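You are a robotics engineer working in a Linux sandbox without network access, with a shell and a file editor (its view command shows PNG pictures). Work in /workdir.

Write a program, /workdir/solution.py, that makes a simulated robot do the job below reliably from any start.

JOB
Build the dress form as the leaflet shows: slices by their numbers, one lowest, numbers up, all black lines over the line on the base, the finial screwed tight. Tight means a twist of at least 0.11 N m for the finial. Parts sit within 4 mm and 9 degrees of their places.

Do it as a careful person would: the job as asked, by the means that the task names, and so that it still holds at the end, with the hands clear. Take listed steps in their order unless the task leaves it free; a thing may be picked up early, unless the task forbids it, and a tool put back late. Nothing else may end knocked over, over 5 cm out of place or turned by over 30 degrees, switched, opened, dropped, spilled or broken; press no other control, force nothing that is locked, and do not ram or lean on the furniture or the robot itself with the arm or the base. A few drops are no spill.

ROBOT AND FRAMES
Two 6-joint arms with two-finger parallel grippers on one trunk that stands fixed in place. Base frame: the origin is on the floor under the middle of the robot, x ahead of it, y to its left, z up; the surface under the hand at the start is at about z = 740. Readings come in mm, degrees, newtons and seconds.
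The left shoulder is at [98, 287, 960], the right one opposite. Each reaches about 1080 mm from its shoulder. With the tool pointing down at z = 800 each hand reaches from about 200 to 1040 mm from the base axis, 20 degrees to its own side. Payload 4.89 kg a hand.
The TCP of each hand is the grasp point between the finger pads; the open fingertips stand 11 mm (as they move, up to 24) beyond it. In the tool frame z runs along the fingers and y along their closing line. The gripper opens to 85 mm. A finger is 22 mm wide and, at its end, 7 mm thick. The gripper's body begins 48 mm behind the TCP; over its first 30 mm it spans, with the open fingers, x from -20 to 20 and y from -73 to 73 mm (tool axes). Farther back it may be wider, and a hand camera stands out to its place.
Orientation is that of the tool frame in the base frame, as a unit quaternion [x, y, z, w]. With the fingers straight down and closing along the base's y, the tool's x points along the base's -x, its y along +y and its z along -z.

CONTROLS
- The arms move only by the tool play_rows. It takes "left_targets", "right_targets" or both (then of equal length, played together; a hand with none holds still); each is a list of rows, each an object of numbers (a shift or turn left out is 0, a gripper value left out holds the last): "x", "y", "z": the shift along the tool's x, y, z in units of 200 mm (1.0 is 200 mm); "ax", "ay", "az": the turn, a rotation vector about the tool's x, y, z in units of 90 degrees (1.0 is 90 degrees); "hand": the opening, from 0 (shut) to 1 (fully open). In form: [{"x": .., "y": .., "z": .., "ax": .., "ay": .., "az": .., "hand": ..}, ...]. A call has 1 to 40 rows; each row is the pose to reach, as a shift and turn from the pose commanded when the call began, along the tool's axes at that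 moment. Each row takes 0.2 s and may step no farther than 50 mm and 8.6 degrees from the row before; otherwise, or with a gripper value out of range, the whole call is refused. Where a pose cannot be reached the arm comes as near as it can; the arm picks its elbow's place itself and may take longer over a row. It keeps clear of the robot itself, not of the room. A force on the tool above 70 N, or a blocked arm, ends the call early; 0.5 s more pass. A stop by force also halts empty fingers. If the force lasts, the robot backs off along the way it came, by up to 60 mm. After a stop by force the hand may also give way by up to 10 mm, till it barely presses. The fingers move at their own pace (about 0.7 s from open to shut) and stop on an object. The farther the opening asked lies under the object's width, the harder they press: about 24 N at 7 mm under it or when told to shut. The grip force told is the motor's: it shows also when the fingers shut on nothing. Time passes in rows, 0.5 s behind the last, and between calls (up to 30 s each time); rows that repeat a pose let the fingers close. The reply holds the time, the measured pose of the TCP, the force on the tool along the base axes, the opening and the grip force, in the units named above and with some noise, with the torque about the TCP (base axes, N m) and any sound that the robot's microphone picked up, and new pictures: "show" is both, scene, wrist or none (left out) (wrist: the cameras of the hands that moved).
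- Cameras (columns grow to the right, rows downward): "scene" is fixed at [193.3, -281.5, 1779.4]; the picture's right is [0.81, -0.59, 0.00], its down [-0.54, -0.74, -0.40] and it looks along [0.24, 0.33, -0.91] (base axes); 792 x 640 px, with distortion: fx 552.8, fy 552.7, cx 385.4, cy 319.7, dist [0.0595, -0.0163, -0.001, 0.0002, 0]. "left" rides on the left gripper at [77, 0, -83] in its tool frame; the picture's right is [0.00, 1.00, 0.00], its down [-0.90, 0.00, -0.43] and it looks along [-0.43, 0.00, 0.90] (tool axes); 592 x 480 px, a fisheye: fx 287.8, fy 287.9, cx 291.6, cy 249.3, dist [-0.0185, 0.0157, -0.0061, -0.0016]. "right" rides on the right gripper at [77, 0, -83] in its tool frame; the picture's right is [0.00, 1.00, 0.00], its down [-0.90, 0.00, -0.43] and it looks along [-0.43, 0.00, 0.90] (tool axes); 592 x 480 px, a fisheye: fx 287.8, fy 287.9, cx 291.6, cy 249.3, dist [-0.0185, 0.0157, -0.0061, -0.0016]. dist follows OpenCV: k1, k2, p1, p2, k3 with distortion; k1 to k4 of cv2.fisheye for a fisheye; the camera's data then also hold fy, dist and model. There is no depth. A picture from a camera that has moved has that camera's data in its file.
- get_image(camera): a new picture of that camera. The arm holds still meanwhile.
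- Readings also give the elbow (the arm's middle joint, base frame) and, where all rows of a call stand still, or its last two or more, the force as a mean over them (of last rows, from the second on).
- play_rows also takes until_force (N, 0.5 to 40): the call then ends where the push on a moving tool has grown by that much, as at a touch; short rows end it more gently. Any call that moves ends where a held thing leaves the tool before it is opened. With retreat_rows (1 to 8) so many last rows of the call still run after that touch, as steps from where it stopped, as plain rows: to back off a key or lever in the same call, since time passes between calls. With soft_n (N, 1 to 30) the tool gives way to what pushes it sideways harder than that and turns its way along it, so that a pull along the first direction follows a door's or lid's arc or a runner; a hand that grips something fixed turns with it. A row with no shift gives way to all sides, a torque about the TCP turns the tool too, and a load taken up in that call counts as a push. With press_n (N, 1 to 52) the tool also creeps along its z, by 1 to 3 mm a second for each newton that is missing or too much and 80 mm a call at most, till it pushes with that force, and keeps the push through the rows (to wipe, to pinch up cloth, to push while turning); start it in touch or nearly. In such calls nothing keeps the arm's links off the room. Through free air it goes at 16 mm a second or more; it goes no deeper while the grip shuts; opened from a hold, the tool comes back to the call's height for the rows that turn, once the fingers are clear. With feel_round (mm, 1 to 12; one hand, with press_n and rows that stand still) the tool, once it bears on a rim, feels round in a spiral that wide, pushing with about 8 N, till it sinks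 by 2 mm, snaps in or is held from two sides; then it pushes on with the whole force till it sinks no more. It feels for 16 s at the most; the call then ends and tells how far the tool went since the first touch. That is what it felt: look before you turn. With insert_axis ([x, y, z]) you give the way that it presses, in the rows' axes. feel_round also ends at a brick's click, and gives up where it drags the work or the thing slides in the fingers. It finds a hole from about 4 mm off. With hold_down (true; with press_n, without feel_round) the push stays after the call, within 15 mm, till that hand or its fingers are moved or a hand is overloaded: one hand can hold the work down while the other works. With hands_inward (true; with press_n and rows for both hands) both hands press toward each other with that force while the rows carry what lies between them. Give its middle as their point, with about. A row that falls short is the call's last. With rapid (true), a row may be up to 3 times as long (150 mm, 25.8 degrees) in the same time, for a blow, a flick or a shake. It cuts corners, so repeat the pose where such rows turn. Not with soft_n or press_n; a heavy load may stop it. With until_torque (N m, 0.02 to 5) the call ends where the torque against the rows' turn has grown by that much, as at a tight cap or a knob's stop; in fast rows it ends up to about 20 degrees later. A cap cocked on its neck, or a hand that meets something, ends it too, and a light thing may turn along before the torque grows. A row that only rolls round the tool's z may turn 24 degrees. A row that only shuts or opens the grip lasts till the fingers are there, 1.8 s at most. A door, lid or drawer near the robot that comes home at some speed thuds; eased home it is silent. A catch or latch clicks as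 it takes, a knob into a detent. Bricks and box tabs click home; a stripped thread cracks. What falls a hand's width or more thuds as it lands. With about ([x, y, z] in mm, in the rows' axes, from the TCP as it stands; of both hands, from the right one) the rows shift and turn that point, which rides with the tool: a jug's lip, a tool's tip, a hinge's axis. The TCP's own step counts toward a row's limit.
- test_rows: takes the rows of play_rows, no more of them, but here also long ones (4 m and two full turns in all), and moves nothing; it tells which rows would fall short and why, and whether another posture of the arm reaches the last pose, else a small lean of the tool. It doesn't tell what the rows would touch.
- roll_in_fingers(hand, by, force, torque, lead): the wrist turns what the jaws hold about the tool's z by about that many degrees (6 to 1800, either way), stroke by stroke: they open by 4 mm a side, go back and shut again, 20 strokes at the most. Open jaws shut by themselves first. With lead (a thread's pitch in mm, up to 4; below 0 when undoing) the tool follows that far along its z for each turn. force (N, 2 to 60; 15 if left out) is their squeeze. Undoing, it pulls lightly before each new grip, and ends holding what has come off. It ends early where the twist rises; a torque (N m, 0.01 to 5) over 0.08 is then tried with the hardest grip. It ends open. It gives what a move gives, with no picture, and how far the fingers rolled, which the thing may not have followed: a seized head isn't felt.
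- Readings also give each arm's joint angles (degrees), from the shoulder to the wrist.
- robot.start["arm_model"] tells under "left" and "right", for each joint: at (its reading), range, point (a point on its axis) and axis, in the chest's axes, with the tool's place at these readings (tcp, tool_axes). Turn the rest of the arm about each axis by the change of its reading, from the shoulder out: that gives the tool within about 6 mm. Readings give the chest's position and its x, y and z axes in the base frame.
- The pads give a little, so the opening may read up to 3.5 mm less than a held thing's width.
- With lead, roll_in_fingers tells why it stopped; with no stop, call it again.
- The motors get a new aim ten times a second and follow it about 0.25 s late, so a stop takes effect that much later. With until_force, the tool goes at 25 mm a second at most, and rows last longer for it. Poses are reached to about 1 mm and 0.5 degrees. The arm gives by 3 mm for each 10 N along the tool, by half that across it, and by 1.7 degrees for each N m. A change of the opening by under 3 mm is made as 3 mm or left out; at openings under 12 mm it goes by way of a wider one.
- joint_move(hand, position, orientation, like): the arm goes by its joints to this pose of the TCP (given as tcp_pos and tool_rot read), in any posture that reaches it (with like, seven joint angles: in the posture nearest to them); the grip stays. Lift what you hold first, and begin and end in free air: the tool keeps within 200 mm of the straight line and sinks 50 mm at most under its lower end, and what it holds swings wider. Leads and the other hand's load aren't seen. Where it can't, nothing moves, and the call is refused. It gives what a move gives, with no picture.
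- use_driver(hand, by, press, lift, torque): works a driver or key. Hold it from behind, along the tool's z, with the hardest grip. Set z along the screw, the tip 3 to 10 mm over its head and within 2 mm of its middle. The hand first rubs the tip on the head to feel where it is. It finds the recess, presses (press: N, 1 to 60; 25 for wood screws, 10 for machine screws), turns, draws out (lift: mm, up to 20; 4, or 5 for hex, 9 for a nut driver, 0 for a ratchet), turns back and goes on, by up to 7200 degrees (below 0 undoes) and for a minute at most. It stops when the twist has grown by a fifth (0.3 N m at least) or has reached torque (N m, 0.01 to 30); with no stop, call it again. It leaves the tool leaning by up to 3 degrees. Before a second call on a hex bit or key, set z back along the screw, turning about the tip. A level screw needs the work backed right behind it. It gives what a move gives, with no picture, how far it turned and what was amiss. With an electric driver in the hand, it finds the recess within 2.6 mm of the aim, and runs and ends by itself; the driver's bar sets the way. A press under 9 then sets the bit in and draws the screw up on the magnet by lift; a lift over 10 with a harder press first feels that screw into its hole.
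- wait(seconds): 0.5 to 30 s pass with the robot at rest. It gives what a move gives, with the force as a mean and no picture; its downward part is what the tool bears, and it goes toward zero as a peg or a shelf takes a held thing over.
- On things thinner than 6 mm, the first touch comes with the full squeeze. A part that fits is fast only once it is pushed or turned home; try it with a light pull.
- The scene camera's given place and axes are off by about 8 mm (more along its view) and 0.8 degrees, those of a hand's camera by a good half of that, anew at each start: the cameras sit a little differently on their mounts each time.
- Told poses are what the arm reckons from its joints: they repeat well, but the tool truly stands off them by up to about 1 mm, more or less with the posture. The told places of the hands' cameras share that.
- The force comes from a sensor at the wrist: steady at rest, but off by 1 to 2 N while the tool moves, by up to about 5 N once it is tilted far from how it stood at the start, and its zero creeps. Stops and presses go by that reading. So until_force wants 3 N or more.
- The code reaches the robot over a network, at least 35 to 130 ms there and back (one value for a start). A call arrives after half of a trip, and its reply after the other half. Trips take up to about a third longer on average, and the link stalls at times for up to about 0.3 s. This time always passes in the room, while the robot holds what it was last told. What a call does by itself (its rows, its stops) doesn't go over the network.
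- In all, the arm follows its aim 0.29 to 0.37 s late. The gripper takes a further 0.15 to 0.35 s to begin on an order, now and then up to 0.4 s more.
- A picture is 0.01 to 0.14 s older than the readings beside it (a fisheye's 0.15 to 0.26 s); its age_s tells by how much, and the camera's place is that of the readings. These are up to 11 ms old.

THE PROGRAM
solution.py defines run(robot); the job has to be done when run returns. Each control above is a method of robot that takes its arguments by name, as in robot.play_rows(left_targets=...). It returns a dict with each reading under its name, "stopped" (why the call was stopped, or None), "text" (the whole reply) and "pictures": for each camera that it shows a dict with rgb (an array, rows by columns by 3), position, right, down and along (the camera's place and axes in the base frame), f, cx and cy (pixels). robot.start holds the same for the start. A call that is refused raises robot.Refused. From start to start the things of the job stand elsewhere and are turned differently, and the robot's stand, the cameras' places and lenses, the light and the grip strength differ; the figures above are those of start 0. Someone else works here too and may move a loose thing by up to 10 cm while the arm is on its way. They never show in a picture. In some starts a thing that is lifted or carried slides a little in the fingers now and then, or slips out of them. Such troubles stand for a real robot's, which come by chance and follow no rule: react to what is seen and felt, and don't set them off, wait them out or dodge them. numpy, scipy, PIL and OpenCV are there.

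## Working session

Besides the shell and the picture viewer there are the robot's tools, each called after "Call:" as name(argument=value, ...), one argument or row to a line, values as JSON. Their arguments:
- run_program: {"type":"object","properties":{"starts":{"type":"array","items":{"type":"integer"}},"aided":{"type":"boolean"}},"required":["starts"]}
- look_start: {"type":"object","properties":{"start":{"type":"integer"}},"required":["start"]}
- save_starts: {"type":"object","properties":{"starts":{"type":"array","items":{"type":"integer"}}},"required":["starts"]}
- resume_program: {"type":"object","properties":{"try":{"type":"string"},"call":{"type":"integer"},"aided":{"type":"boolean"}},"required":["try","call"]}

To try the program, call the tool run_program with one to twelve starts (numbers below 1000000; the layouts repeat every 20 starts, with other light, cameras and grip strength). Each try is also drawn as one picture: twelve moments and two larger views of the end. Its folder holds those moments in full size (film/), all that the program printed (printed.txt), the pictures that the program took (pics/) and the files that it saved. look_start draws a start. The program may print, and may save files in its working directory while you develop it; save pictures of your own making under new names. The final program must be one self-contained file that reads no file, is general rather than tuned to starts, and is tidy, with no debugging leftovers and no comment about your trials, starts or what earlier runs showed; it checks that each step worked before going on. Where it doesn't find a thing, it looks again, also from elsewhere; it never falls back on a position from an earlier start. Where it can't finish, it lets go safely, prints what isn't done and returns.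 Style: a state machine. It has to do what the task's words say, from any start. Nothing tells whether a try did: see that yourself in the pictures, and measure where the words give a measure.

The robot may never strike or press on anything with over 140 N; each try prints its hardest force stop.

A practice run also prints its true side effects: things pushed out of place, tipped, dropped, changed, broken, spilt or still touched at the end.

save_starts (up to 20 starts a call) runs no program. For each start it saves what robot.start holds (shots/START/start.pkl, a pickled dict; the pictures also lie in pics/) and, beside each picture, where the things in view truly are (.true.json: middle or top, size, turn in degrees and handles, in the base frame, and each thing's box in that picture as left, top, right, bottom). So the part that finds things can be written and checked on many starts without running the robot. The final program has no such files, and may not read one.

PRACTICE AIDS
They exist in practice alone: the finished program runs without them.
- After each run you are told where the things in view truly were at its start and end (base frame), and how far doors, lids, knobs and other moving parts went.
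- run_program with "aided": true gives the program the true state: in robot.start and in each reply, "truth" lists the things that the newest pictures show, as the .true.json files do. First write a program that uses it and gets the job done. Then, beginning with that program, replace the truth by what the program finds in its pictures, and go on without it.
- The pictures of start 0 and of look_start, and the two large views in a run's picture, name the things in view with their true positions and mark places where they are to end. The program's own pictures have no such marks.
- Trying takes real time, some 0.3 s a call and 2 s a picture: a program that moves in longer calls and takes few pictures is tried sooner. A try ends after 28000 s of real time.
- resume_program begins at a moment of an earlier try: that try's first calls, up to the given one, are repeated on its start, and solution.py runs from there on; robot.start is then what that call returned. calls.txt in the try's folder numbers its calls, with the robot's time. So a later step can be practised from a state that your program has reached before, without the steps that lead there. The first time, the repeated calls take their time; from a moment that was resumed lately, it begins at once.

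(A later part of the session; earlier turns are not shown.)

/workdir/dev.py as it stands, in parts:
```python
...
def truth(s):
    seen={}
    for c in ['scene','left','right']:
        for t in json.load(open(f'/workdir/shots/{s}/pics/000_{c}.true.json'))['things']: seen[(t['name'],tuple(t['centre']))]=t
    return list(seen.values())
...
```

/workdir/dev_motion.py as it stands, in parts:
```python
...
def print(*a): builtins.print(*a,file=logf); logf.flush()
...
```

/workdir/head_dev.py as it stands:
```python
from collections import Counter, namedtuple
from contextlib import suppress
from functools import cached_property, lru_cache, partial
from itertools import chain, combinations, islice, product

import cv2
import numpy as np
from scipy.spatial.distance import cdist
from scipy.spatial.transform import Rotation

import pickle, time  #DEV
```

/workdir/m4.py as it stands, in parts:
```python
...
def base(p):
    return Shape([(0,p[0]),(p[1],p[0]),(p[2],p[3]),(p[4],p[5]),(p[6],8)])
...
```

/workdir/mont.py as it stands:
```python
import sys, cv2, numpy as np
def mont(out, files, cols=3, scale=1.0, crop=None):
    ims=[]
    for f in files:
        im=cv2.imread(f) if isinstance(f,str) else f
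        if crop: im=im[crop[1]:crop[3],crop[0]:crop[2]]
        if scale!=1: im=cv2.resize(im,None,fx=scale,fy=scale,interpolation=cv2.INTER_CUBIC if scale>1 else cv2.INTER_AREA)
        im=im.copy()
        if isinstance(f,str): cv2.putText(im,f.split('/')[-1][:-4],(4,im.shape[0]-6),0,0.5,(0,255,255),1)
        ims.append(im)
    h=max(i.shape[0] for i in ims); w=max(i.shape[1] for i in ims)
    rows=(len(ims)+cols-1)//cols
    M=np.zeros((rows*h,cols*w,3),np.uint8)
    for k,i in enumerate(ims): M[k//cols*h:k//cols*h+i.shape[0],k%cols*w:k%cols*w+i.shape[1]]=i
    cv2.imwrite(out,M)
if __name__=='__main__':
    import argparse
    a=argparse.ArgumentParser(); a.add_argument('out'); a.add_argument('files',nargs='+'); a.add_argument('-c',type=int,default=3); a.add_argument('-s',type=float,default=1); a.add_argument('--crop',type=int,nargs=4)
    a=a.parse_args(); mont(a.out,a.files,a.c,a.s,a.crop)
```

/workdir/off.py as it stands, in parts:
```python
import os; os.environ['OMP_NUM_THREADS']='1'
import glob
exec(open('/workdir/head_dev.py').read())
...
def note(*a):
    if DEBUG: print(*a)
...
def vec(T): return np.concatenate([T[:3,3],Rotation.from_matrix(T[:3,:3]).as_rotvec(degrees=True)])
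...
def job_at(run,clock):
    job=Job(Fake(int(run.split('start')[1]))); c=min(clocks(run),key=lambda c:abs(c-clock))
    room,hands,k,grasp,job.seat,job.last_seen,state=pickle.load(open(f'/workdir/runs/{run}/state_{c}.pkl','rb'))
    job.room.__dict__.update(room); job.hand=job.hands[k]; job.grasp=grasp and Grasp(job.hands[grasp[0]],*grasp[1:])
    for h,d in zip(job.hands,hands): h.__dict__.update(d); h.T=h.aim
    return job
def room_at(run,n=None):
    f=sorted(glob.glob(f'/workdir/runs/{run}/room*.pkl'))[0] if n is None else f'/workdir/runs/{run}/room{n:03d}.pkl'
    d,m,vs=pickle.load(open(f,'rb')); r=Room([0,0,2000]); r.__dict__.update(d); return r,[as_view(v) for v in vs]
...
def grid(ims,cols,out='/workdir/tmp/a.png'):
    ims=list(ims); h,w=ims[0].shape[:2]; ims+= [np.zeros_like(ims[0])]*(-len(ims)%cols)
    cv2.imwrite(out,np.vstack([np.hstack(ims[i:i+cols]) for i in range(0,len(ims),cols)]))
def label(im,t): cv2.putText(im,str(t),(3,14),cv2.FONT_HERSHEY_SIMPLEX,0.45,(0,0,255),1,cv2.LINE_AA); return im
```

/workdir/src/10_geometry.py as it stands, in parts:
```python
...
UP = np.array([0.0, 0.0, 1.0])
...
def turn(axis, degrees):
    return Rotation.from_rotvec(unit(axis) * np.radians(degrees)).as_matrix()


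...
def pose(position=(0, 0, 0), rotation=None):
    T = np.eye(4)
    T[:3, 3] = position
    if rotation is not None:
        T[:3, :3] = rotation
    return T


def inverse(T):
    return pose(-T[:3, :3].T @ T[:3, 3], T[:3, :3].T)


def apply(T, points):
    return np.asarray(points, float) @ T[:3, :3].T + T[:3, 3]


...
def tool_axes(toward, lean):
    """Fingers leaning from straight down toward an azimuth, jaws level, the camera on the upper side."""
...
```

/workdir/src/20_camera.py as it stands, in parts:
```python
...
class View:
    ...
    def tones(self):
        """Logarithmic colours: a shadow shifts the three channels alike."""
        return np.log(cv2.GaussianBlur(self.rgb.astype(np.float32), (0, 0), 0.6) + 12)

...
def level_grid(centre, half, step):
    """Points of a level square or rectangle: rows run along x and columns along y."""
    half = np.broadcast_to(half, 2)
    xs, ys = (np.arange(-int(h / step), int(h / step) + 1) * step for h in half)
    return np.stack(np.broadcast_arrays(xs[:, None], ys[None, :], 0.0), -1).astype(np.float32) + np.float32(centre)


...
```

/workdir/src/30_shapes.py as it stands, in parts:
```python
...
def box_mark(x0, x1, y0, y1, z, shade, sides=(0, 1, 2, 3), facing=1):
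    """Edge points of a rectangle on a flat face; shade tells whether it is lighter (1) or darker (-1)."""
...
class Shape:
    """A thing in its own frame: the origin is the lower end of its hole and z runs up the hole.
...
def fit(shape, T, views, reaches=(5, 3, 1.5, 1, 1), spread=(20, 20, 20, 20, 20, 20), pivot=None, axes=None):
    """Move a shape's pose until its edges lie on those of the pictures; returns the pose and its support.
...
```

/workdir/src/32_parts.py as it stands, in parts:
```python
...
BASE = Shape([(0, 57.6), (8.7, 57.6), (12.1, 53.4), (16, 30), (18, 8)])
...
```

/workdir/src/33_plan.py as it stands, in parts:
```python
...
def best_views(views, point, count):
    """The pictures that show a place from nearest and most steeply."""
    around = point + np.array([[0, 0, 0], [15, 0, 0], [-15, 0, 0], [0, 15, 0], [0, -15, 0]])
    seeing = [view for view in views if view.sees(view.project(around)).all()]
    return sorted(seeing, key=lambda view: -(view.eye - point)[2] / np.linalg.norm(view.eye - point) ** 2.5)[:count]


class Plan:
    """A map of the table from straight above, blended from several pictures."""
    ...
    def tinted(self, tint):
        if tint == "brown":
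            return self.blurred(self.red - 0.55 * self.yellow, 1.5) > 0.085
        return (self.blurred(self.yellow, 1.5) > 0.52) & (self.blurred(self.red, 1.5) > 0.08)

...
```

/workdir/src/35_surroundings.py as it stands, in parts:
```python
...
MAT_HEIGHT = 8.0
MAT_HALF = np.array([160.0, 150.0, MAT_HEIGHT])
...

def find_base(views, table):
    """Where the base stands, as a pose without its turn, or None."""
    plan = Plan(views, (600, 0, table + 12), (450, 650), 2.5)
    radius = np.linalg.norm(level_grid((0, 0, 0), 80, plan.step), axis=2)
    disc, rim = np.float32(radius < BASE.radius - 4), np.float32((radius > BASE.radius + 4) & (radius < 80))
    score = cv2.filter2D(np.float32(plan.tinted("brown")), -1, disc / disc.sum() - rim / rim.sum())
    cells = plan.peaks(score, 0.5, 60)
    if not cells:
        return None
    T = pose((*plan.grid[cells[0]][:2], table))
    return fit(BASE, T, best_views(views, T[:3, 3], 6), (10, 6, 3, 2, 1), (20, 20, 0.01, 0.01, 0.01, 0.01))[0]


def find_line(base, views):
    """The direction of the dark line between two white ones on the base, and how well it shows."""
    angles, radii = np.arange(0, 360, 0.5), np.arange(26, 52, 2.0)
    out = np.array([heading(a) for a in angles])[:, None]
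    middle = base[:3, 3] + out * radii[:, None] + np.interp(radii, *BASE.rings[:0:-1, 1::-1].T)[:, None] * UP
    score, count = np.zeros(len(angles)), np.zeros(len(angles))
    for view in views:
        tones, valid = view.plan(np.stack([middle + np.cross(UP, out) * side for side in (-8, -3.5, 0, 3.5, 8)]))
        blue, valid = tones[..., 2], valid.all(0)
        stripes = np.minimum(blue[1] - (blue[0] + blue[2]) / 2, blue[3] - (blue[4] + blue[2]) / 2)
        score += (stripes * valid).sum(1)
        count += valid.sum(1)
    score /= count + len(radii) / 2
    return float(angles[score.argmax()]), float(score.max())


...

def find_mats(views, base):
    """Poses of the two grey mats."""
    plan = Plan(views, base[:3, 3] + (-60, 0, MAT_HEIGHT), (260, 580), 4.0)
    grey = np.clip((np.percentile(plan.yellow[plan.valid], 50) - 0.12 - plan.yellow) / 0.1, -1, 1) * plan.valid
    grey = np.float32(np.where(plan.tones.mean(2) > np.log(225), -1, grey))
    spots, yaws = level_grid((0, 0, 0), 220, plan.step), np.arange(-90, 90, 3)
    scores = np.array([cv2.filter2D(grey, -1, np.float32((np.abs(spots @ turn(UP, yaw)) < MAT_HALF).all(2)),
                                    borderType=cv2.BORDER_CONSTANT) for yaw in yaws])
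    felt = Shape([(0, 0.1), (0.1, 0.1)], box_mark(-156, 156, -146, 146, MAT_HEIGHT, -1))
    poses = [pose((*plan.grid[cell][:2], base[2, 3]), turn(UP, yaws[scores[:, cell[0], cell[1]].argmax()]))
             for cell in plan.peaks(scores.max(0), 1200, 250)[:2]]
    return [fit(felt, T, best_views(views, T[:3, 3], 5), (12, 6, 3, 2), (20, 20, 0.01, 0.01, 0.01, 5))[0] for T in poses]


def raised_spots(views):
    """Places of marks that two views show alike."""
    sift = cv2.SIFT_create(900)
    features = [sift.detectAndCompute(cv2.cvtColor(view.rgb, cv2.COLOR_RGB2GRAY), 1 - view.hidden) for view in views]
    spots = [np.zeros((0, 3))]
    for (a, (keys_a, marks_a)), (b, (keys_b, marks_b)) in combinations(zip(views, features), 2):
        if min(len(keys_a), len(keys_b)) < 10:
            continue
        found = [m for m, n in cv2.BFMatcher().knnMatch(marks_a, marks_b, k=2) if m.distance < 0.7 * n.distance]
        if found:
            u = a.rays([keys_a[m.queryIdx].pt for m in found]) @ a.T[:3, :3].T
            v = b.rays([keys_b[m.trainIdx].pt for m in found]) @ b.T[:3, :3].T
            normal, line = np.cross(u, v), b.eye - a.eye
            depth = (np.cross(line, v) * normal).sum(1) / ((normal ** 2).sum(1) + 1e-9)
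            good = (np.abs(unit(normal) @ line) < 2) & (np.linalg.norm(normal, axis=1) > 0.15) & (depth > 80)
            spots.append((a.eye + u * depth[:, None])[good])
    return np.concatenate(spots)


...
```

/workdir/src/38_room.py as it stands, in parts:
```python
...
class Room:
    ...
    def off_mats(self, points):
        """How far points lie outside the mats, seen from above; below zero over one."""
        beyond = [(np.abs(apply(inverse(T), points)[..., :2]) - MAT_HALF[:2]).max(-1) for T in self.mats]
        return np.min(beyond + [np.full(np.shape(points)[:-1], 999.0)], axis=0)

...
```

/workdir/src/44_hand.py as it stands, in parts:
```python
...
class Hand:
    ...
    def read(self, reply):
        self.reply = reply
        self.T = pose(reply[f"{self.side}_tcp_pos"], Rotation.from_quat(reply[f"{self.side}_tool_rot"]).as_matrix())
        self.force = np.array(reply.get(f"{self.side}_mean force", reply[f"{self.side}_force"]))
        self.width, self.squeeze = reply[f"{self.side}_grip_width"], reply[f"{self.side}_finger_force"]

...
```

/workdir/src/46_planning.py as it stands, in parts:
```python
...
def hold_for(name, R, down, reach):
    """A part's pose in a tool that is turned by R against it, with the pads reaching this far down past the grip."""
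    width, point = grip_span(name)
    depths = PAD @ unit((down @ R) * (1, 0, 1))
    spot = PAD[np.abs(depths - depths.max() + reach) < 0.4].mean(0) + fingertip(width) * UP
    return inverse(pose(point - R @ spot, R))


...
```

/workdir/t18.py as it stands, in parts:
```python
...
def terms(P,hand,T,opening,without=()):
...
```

```bash
cd /workdir && cat > t32.py <<'E'
from off import *
ims=[]
for run,ns in (('011_start10',(124,125,126,127,128)),('011_start12',(88,89,90,91,92)),('011_start13',(122,123,124,125,126))):
    for n in ns:
        f=glob.glob(f'runs/{run}/s{n:03d}_*.jpg')[0]; ims.append(label(cv2.imread(f),run[4:]+' '+os.path.basename(f)[:-4]))
grid(ims,5)
E
python3 t32.py; for s in 10 12 13; do sed -n '/== finial align/,/== finial screw/p' runs/011_start$s/log.txt | cut -c1-200| tail -12; done
```

```text
== finial align 1463.2 cpu 75
r 13  [ 571.24 -170.24 1052.17] err [ 0.66  0.14  0.23 -0.24  0.08 -0.18] F [-0.4 -0.1 -1.1] w 25.6 23.7 t 1466.8  
hold [-1.5   0.07  2.4  -0.18 -2.31 -0.04] 0.67 0.55
   snap 124
rod [-1.48 -0.08  0.  ] [0.24 0.22 0.33 0.28 0.33 0.29 0.17]
   snap 125
r 8  [ 570.66 -118.58 1041.69] err [-0.46  0.68 -0.19 -0.21  0.    0.11] F [-1.  -0.1 -1.4] w 25.6 24.2 t 1469.2  
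rel [  0.57   0.46 271.6    0.     0.21   0.11]
== finial screw 1469.2 cpu 76
== finial align 986.8 cpu 53
r 11  [ 508.79  -31.19 1052.17] err [-0.29 -0.31 -0.17  0.04 -0.16 -0.18] F [-1.  -0.6 -0.7] w 25.6 19.8 t 990.0  
hold [-1.38 -0.17  2.38 -0.19 -1.8  -0.04] 0.68 0.53
   snap 88
rod [ 0.02 -0.43  0.  ] [0.33 0.23 0.26 0.38 0.27 0.37 0.3 ]
   snap 89
r 8  [ 530.9   -76.67 1041.73] err [-0.4  -0.33 -0.33 -0.11 -0.14 -0.22] F [ 0.2 -1.1 -0.1] w 25.6 20.1 t 992.4  
rel [  0.21  -0.46 271.48   0.08  -0.16  -0.22]
== finial screw 992.4 cpu 53
== finial align 1316.7 cpu 57
r 11  [ 651.18  -66.54 1052.17] err [-0.38  0.14 -0.27 -0.1  -0.06 -0.01] F [-0.3 -0.2  0. ] w 25.5 18.6 t 1319.9  
hold [-0.94  0.19 -0.    0.    0.   -0.  ] 0.52 0.52
   snap 122
rod [-0.03 -0.07 -0.  ] [0.29 0.19 0.33 0.38 0.27 0.21 0.26]
   snap 123
r 8  [ 675.76  -20.74 1044.17] err [ 0.34  0.34 -0.87 -0.04 -0.16 -0.01] F [-0.6  0.1  0.4] w 25.5 17.9 t 1322.4  
rel [  0.49  -0.23 270.93  -0.16  -0.04  -0.01]
== finial screw 1322.4 cpu 57
```

View /workdir/tmp/a.png

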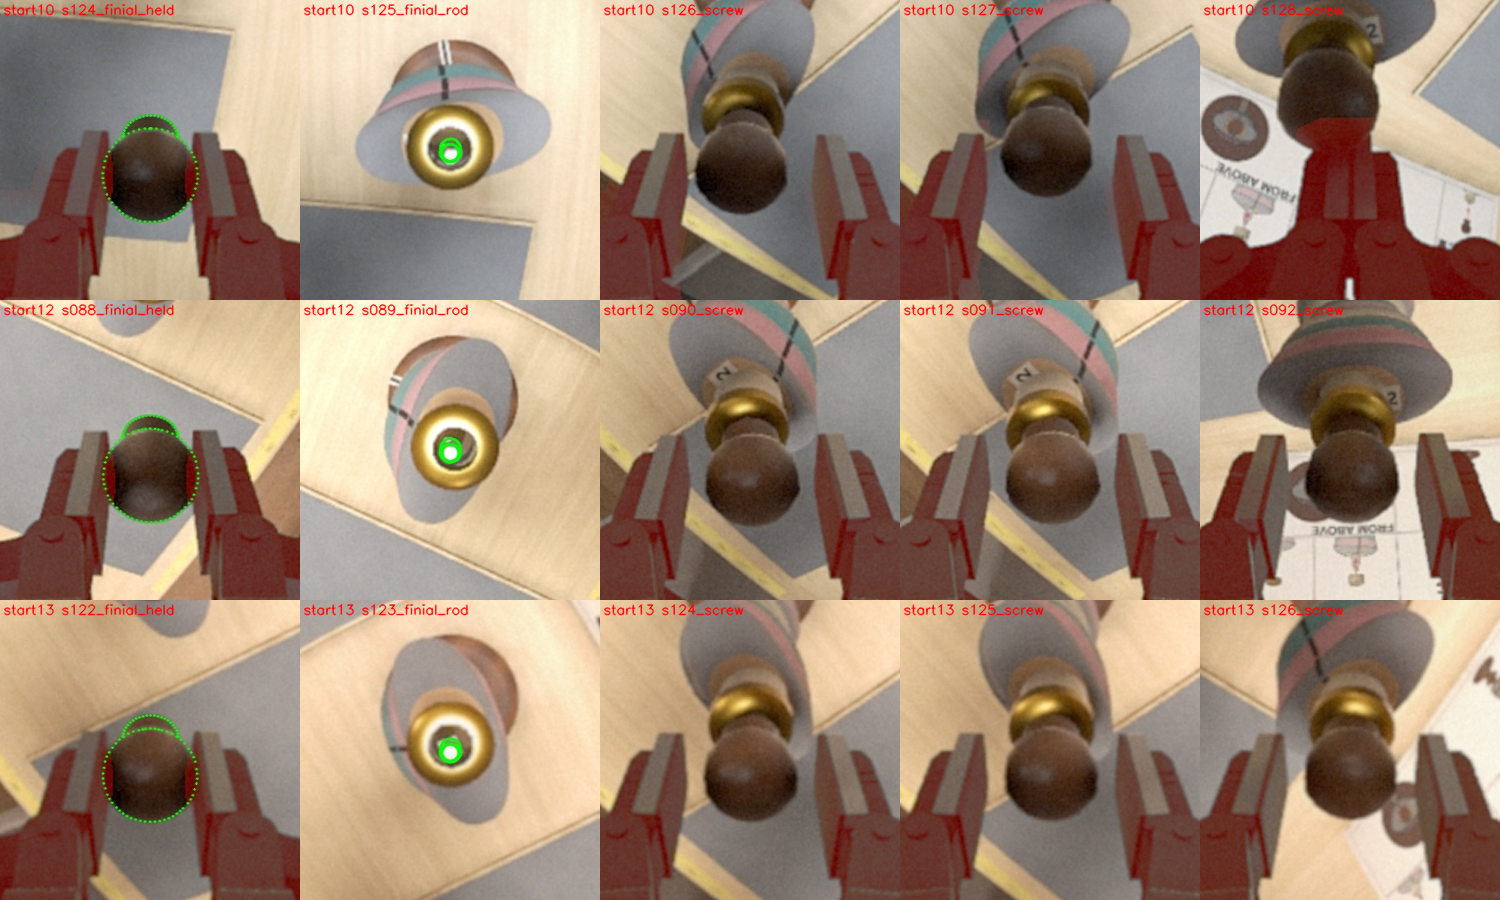

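```bash
cd /workdir && cp -r src src_ctx5
cat > t33.py <<'E'
from off import *
ims=[]
for f in sorted(glob.glob('runs/*/room001.pkl')):
    run=f.split('/')[1]; r,vs=room_at(run,1)
    plan=Plan(vs,r.base[:3,3]+(-60,0,8),(260,580),4.0)
    y=plan.yellow; m=np.zeros(y.shape,bool); m[:]=r.off_mats(plan.grid.astype(float))<-10
    t=(r.off_mats(plan.grid.astype(float))>10)&plan.valid&(plan.grid[...,0]>r.base[0,3]-200)&(plan.grid[...,0]<r.base[0,3]+100)
    L=plan.tones.mean(2)
    print(run,'mat yellow',np.percentile(y[m],[25,50,75]),'L',np.median(L[m]).round(2),'table',np.percentile(y[t],[25,50,75]),np.median(L[t]).round(2),'all',np.percentile(y[plan.valid],[20,50,80]))
    im=np.clip((y+0.2)*350,0,255).astype(np.uint8); im=cv2.cvtColor(im,cv2.COLOR_GRAY2BGR)
    rgb=np.clip(np.exp(plan.tones)-12,0,255).astype(np.uint8)[:,:,::-1]
    ims.append(label(np.vstack([rgb[::-1,::-1],im[::-1,::-1]]).copy(),run))
grid(ims,5)
E
python3 t33.py
```

```text
009_start0 mat yellow [0.06 0.07 0.08] L 4.73 table [0.28 0.33 0.36] 5.06 all [0.07 0.31 0.37]
009_start1 mat yellow [0.03 0.04 0.05] L 5.02 table [0.16 0.29 0.32] 5.36 all [0.04 0.22 0.32]
009_start11 mat yellow [0.06 0.06 0.09] L 4.7 table [0.29 0.34 0.36] 4.96 all [0.07 0.31 0.36]
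009_start15 mat yellow [0.07 0.07 0.09] L 4.69 table [0.31 0.34 0.37] 5.04 all [0.08 0.31 0.37]
011_start1 mat yellow [0.03 0.04 0.05] L 5.02 table [0.16 0.29 0.32] 5.35 all [0.04 0.22 0.32]
011_start10 mat yellow [-0.03 -0.01  0.  ] L 4.7 table [0.2  0.26 0.28] 4.94 all [-0.    0.22  0.28]
011_start12 mat yellow [0.01 0.02 0.03] L 4.87 table [0.22 0.28 0.32] 5.29 all [0.03 0.25 0.32]
011_start13 mat yellow [0.04 0.05 0.07] L 4.89 table [0.21 0.3  0.34] 5.25 all [0.06 0.26 0.34]
011_start17 mat yellow [0.03 0.05 0.07] L 4.92 table [0.24 0.29 0.35] 5.16 all [0.06 0.26 0.35]
011_start18 mat yellow [0.05 0.05 0.06] L 4.76 table [0.08 0.28 0.35] 5.0 all [0.06 0.28 0.35]
011_start19 mat yellow [-0.    0.    0.02] L 4.9 table [0.2  0.26 0.3 ] 5.24 all [0.01 0.22 0.3 ]
011_start5 mat yellow [-0.01 -0.    0.02] L 4.63 table [0.23 0.26 0.3 ] 5.04 all [0.01 0.23 0.3 ]
011_start6 mat yellow [0.02 0.02 0.04] L 4.91 table [0.19 0.26 0.32] 5.19 all [0.03 0.22 0.32]
```

View /workdir/tmp/a.png

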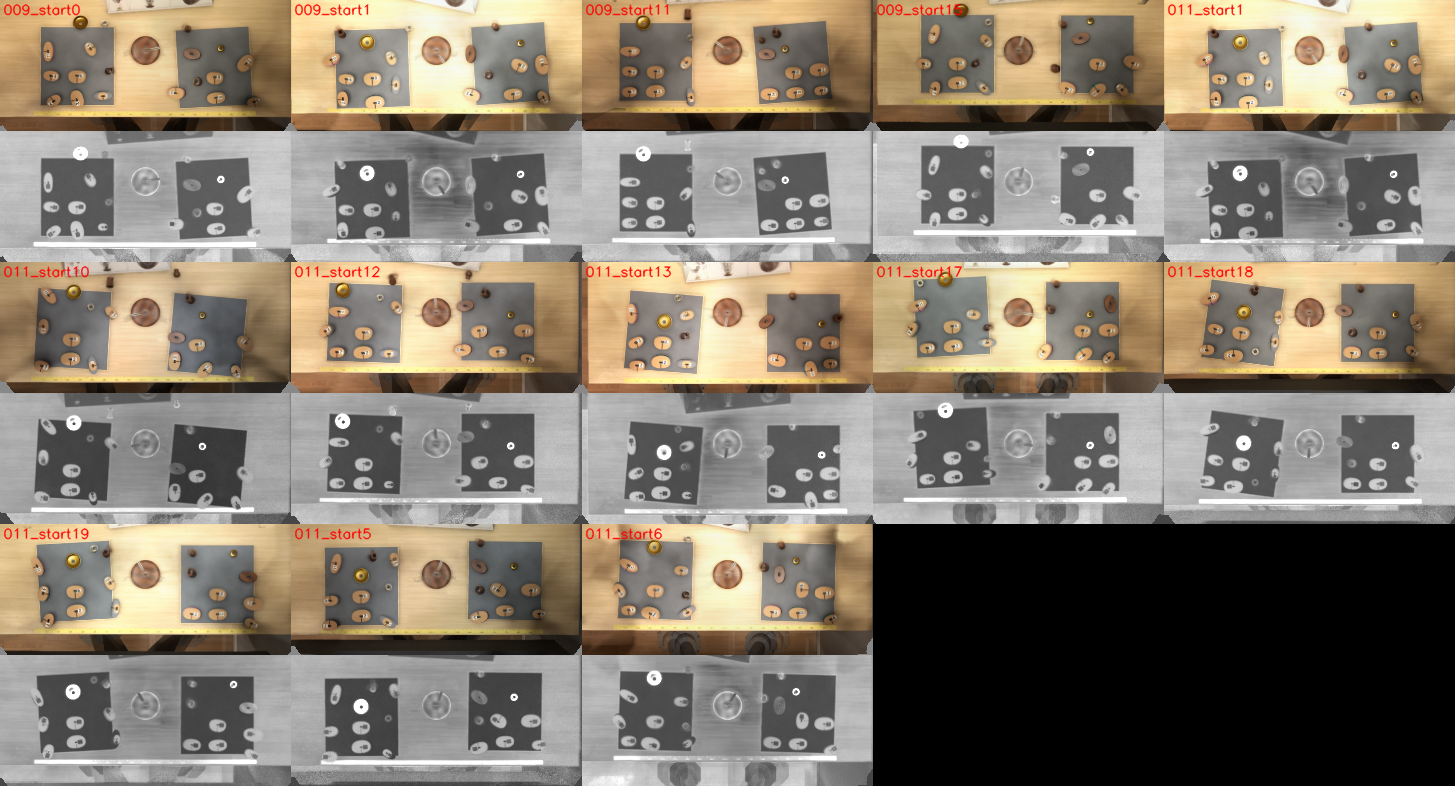

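```bash
cd /workdir && python3 - <<'E'
import re
p='src/35_surroundings.py'; s=open(p).read()
a=s.index('def find_base'); b=s.index('def find_line')
s=s[:a]+'''def find_base(views, table):
    """Where the base stands, as a pose without its turn, or None."""
    plans = [Plan([view], (600, 0, table + 12), (400, 450), 2.5) for view in views]
    radius = np.linalg.norm(level_grid((0, 0, 0), 80, plans[0].step), axis=2)
    disc, rim = np.float32(radius < BASE.radius - 4), np.float32((radius > BASE.radius + 4) & (radius < 80))
    scores = np.array([cv2.filter2D(np.float32(plan.tinted("brown")), -1, disc / disc.sum() - rim / rim.sum())
                       for plan in plans])
    cell = np.unravel_index((np.maximum(scores, 0) ** 2).sum(0).argmax(), scores.shape[1:])
    note('base scores', scores[:, cell[0], cell[1]])  #DEV
    if scores[:, cell[0], cell[1]].max() < 0.5:
        return None
    T = pose((*plans[0].grid[cell][:2], table))
    return fit(BASE, T, best_views(views, T[:3, 3], 6), (10, 6, 3, 2, 1), (20, 20, 0.01, 0.01, 0.01, 0.01))[0]


'''+s[b:]
a=s.index('def find_mats'); b=s.index('def raised_spots')
s=s[:a]+'''def find_mat(views, base, side):
    """The pose of the grey mat to the left (1) or right (-1) of the base, or None."""
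    plan = Plan(views, base[:3, 3] + (-50, 300 * side, MAT_HEIGHT), (270, 280), 4.0)
    grey = plan.valid & (plan.yellow < np.percentile(plan.yellow[plan.valid], 12) + 0.07)
    spots, yaws = level_grid((0, 0, 0), 240, plan.step), np.arange(-90, 90, 3)
    beyond = [(np.abs(spots @ turn(UP, yaw)) - MAT_HALF)[..., :2].max(2) for yaw in yaws]
    scores = np.array([cv2.filter2D(np.float32(grey), -1, np.float32(2 * (out < 0) - (out < 20)) / (out < 0).sum(),
                                    borderType=cv2.BORDER_CONSTANT) for out in beyond])
    yaw, row, column = np.unravel_index(scores.argmax(), scores.shape)
    T = pose((*plan.grid[row, column, :2], base[2, 3]), turn(UP, yaws[yaw]))
    felt = Shape([(0, 0.1), (0.1, 0.1)], box_mark(-156, 156, -146, 146, MAT_HEIGHT, -1))
    T, quality = fit(felt, T, best_views(views, T[:3, 3], 5), (12, 6, 3, 2), (20, 20, 0.01, 0.01, 0.01, 5))
    note('mat', side, round(scores.max(), 2), round(quality, 2))  #DEV
    return T if scores.max() > 0.4 and quality > 0.15 else None


'''+s[b:]
open(p,'w').write(s)
E
cat > t20.py <<'E'
from off import *
import off; off.DEBUG=True
ims=[]
for f in sorted(glob.glob(sys.argv[1] if len(sys.argv)>1 else 'runs/*/room001.pkl')):
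    run=f.split('/')[1]; r,vs=room_at(run,1)
    t=time.time(); b=find_base(vs,740.); t1=time.time()-t
    mats=[find_mat(vs,r.base,s) for s in (1,-1)]
    plan=Plan(vs,r.base[:3,3]+(-60,0,8),(260,580),2.0)
    im=np.clip(np.exp(plan.tones)-12,0,255).astype(np.uint8)[:,:,::-1].copy()
    for M in mats:
        c=apply(M,np.array([[1,1,0],[1,-1,0],[-1,-1,0],[-1,1,0]])*MAT_HALF)
        p=((c-plan.grid[0,0])[:,[1,0]]/2).astype(np.int32); cv2.polylines(im,[p],True,(0,255,0),1)
    print(run,b[:2,3]-r.base[:2,3],round(t1,1),[ (vec(M)-[*r.base[:3,3],0,0,0])[[0,1,5]] for M in mats])
    ims.append(label(im[::-1,::-1].copy(),run))
grid(ims,3)
E
sed -i 's/^import glob$/import glob, sys/' off.py; python3 t20.py
```

```text
base scores [ 0.94  0.95  0.15  0.    0.89  0.84  0.87  0.92  0.81  0.8  -0.02  0.    0.79  0.81  0.74  0.85]
mat 1 0.76 0.51
mat -1 0.77 0.6
009_start0 [0. 0.] 0.6 [array([-62.22, 272.71,  -0.02]), array([ -67.62, -274.32,    3.14])]
base scores [ 0.85  0.87  0.08  0.    0.87  0.83  0.74  0.88  0.71  0.7  -0.   -0.    0.74  0.72  0.6   0.83]
mat 1 0.75 0.59
mat -1 0.78 0.42
009_start1 [-0.  0.] 0.4 [array([-71.42, 257.2 ,   1.84]), array([ -52.89, -295.12,    4.1 ])]
base scores [ 0.92  0.92  0.03  0.    0.9   0.89  0.74  0.9   0.89  0.9   0.02 -0.    0.93  0.92  0.78  0.92]
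mat 1 0.74 0.37
mat -1 0.71 0.55
009_start11 [0. 0.] 0.4 [array([-44.59, 286.94,  -0.02]), array([ -48.06, -260.63,    4.66])]
base scores [ 0.84  0.82  0.13 -0.    0.8   0.76  0.77  0.88  0.84  0.85 -0.02 -0.    0.85  0.86  0.79  0.88]
mat 1 0.75 0.55
mat -1 0.77 0.47
009_start15 [0. 0.] 0.4 [array([-12.71, 243.52,  -0.07]), array([ -15.26, -315.1 ,   -0.11])]
base scores [ 0.85  0.86  0.07  0.    0.87  0.84  0.74  0.88  0.72  0.71 -0.   -0.    0.75  0.73  0.59  0.83]
mat 1 0.75 0.59
mat -1 0.78 0.35
011_start1 [-0.   -0.01] 0.5 [array([-71.43, 256.79,   1.87]), array([ -53.17, -295.19,    4.15])]
base scores [ 0.9   0.89 -0.02 -0.    0.9   0.88  0.68  0.9   0.85  0.88  0.02  0.    0.86  0.88  0.74  0.94]
mat 1 0.74 0.56
mat -1 0.77 0.57
011_start10 [0. 0.] 0.4 [array([-65.92, 291.51,  -3.32]), array([ -89.88, -247.  ,   -5.24])]
base scores [ 0.94  0.9   0.   -0.    0.92  0.88  0.77  0.92  0.94  0.91 -0.   -0.    0.92  0.9   0.78  0.96]
mat 1 0.74 0.5
mat -1 0.76 0.63
011_start12 [0. 0.] 0.4 [array([-41.54, 287.89,  -2.04]), array([ -36.03, -245.71,   -0.02])]
base scores [ 0.94  0.87 -0.01  0.    0.89  0.82  0.78  0.95  0.97  0.96  0.12  0.    0.96  0.87  0.89  0.96]
mat 1 0.72 0.57
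mat -1 0.75 0.53
011_start13 [-0.  0.] 0.4 [array([-78.47, 255.79,  -4.68]), array([ -82.27, -304.26,   -0.06])]
base scores [0.71 0.77 0.04 0.   0.77 0.77 0.66 0.86 0.86 0.86 0.08 0.   0.83 0.77 0.83 0.85]
mat 1 0.76 0.49
mat -1 0.76 0.48
011_start17 [-0.  0.] 0.5 [array([-16.97, 267.05,   3.04]), array([ -33.93, -256.13,    0.08])]
base scores [0.9  0.86 0.13 0.   0.84 0.76 0.8  0.94 0.87 0.88 0.02 0.   0.84 0.84 0.74 0.9 ]
mat 1 0.74 0.55
mat -1 0.77 0.57
011_start18 [-0. -0.] 0.4 [array([-41.35, 267.48,  -7.56]), array([ -41.53, -273.31,   -0.05])]
base scores [0.83 0.82 0.05 0.   0.82 0.83 0.73 0.85 0.78 0.79 0.05 0.   0.81 0.82 0.69 0.87]
mat 1 0.75 0.43
mat -1 0.76 0.54
011_start19 [0.03 0.05] 0.4 [array([-27.82, 282.46,   3.27]), array([ -38.51, -287.73,   -0.05])]
base scores [ 0.88  0.91  0.09 -0.    0.86  0.89  0.73  0.91  0.8   0.81  0.03  0.    0.82  0.85  0.64  0.85]
mat 1 0.73 0.57
mat -1 0.75 0.66
011_start5 [0. 0.] 0.4 [array([-46.58, 299.95,   0.51]), array([ -24.14, -274.2 ,   -0.64])]
base scores [ 0.9   0.65  0.11  0.    0.87  0.89  0.12  0.9   0.75 -0.   -0.    0.85  0.83  0.19  0.86]
mat 1 0.74 0.58
mat -1 0.75 0.6
011_start6 [0. 0.] 0.4 [array([-22.44, 287.29,  -1.62]), array([ -31.77, -283.63,   -1.59])]
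```

View /workdir/tmp/a.png

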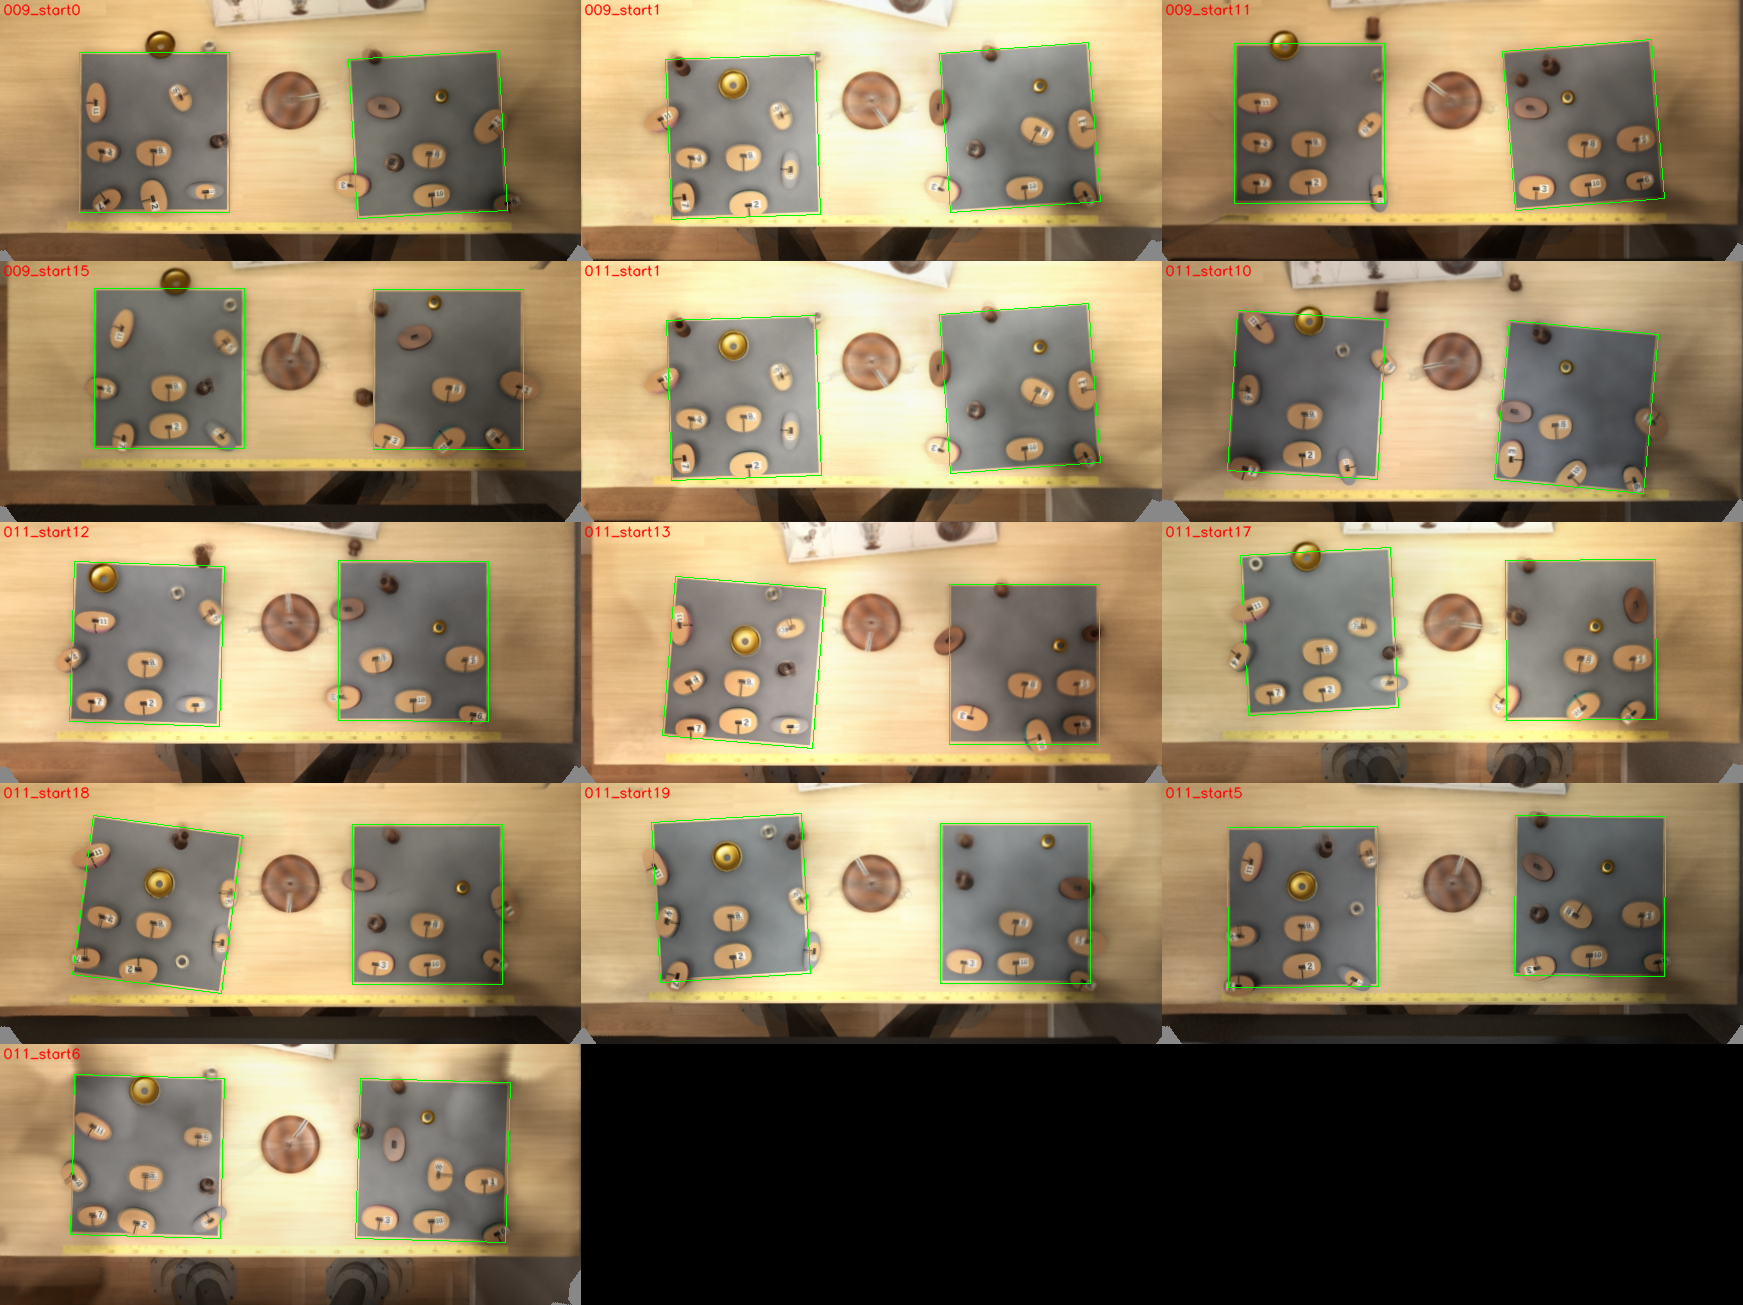

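```bash
cd /workdir && cat > t34.py <<'E'
from t18 import *
job=job_at('011_start5',738.6); r=job.room; name='slice 7';T=r.loose[name];P=job.planner
print(vec(T),r.base[:3,3], {k:v[:3,3].round() for k,v in r.loose.items()})
for hand in job.hands[:1]:
  for d in (0,90,180,270):
    for lean in (-45,-30,-15,0,15,30,55):
        hold=hold_for(name,tool_axes(d,lean),-UP,4.5); tool=T@inverse(hold)
        print(hand.side,d,lean,terms(P,hand,tool,60,[name]))
for s in range(20):
    tr=truth(s); b=[t for t in tr if 'base' in t['name']]
    ps=np.array([t['middle'] for t in tr if 'slice' in t['name']]) if 'middle' in tr[0] else None
    print(s, b and np.round(b[0].get('middle',0)), ps is not None and ps[np.argsort(ps[:,0])[:3],:2].round().tolist())
E
python3 t34.py; cat dev.py | head -40
```

```text
[231.29 345.65 748.     0.     0.    89.16] [431.69 -73.94 740.  ] {'slice 10': array([ 291., -347.,  748.]), 'slice 8': array([ 367., -320.,  748.]), 'slice 9': array([347., 226., 748.]), 'slice 11': array([473., 325., 748.]), 'slice 7': array([231., 346., 748.]), 'slice 12': array([244., 125., 748.]), 'finial': array([ 553., -248.,  748.]), 'cap': array([ 464., -384.,  748.]), 'neck': array([380., 120., 748.])}
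left 0 -45 ('slack', array([ -72.03,   -7.17,  167.1 ,  116.23,   77.98, -167.7 ]))
left 0 -30 unreach
left 0 -15 unreach
left 0 0 unreach
left 0 15 ('slack', array([  2.07,  -5.19, 168.16, 162.64, 105.  , -88.72]))
left 0 30 ('slack', array([ 18.82,   5.12, 161.69, 156.7 , 118.4 , -69.45]))
left 0 55 (array([  4.,  35.,  47.,  -6., 306., 322., 116.]), array([ 35.,  21., 149., 130., 133., -40.]))
left 90 -45 unreach
left 90 -30 unreach
left 90 -15 unreach
left 90 0 unreach
left 90 15 ('slack', array([-14.89,  -9.38, 161.49, 137.65,  94.02, -15.22]))
left 90 30 (array([  5., 307.,  84.,  42., 422., 513.,  56.]), array([-12.,   2., 152., 124.,  96., -11.]))
left 90 55 (array([  4.,  34.,  47.,  45., 423., 528.,  74.]), array([ -9.,  22., 136., 103.,  98.,  -5.]))
left 180 -45 (array([  4.,  49.,  65.,  -4., 331., 347., 105.]), array([ 30.,  14., 154., 142., 128., 128.]))
left 180 -30 ('slack', array([ 18.82,   5.12, 161.69, 156.7 , 118.4 , 110.55]))
left 180 -15 ('slack', array([  2.07,  -5.19, 168.16, 162.64, 105.  ,  91.28]))
left 180 0 unreach
left 180 15 unreach
left 180 30 unreach
left 180 55 ('slack', array([-74.79,   8.89, 163.6 , 118.35,  78.27,   8.36]))
left 270 -45 ('slack', array([ -9.51,  13.99, 141.92, 111.38,  97.3 , 172.64]))
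left 270 -30 (array([  5., 271.,  84.,  42., 422., 513.,  67.]), array([-12.,   2., 152., 124.,  96., 169.]))
left 270 -15 ('slack', array([-14.89,  -9.38, 161.49, 137.65,  94.02, 164.78]))
left 270 0 unreach
left 270 15 unreach
left 270 30 unreach
left 270 55 unreach
0 0 False
1 0 False
2 0 False
3 0 False
4 0 False
5 0 False
6 0 False
7 0 False
8 0 False
9 0 False
10 0 False
11 0 False
12 0 False
13 0 False
14 0 False
15 0 False
16 0 False
17 0 False
18 0 False
19 0 False
import json, pickle, glob, numpy as np, cv2
from mont import mont
def loadpic(f):
    p=json.load(open(f[:-4]+'.json')); p['rgb']=cv2.imread(f)[:,:,::-1].copy(); return p
def start(s): return pickle.load(open(f'/workdir/shots/{s}/start.pkl','rb'))
def truth(s):
    seen={}
    for c in ['scene','left','right']:
        for t in json.load(open(f'/workdir/shots/{s}/pics/000_{c}.true.json'))['things']: seen[(t['name'],tuple(t['centre']))]=t
    return list(seen.values())
def proj(p,P):
    R=np.array([p['right'],p['down'],p['along']]); c=(P-np.array(p['position']))@R.T
    x,y,z=c[...,0],c[...,1],c[...,2]; d=p['dist']
    if p['model']=='fisheye':
        r=np.hypot(x,y)+1e-9; t=np.arctan2(r,z); t2=t*t
        s=t*(1+t2*(d[0]+t2*(d[1]+t2*(d[2]+t2*d[3]))))/r; u,v=x*s,y*s
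        u=np.where(t<1.15,u,-9)
    else:
        z=np.maximum(z,1e-3); x=x/z;y=y/z; r2=np.minimum(x*x+y*y,2); s=1+r2*(d[0]+r2*(d[1]+r2*d[4]))
        u=x*s+2*d[2]*x*y+d[3]*(r2+2*x*x); v=y*s+d[2]*(r2+2*y*y)+2*d[3]*x*y
    return np.stack([p['f']*u+p['cx'],p['fy']*v+p['cy']],-1)
def ortho(p,x0,x1,y0,y1,z,res):
    xs=np.arange(x1,x0,-res); ys=np.arange(y1,y0,-res)
    P=np.stack(np.broadcast_arrays(xs[:,None],ys[None],z),-1).astype(float); uv=proj(p,P).astype(np.float32)
    return cv2.remap(p['rgb'],uv[...,0],uv[...,1],cv2.INTER_LINEAR)
```

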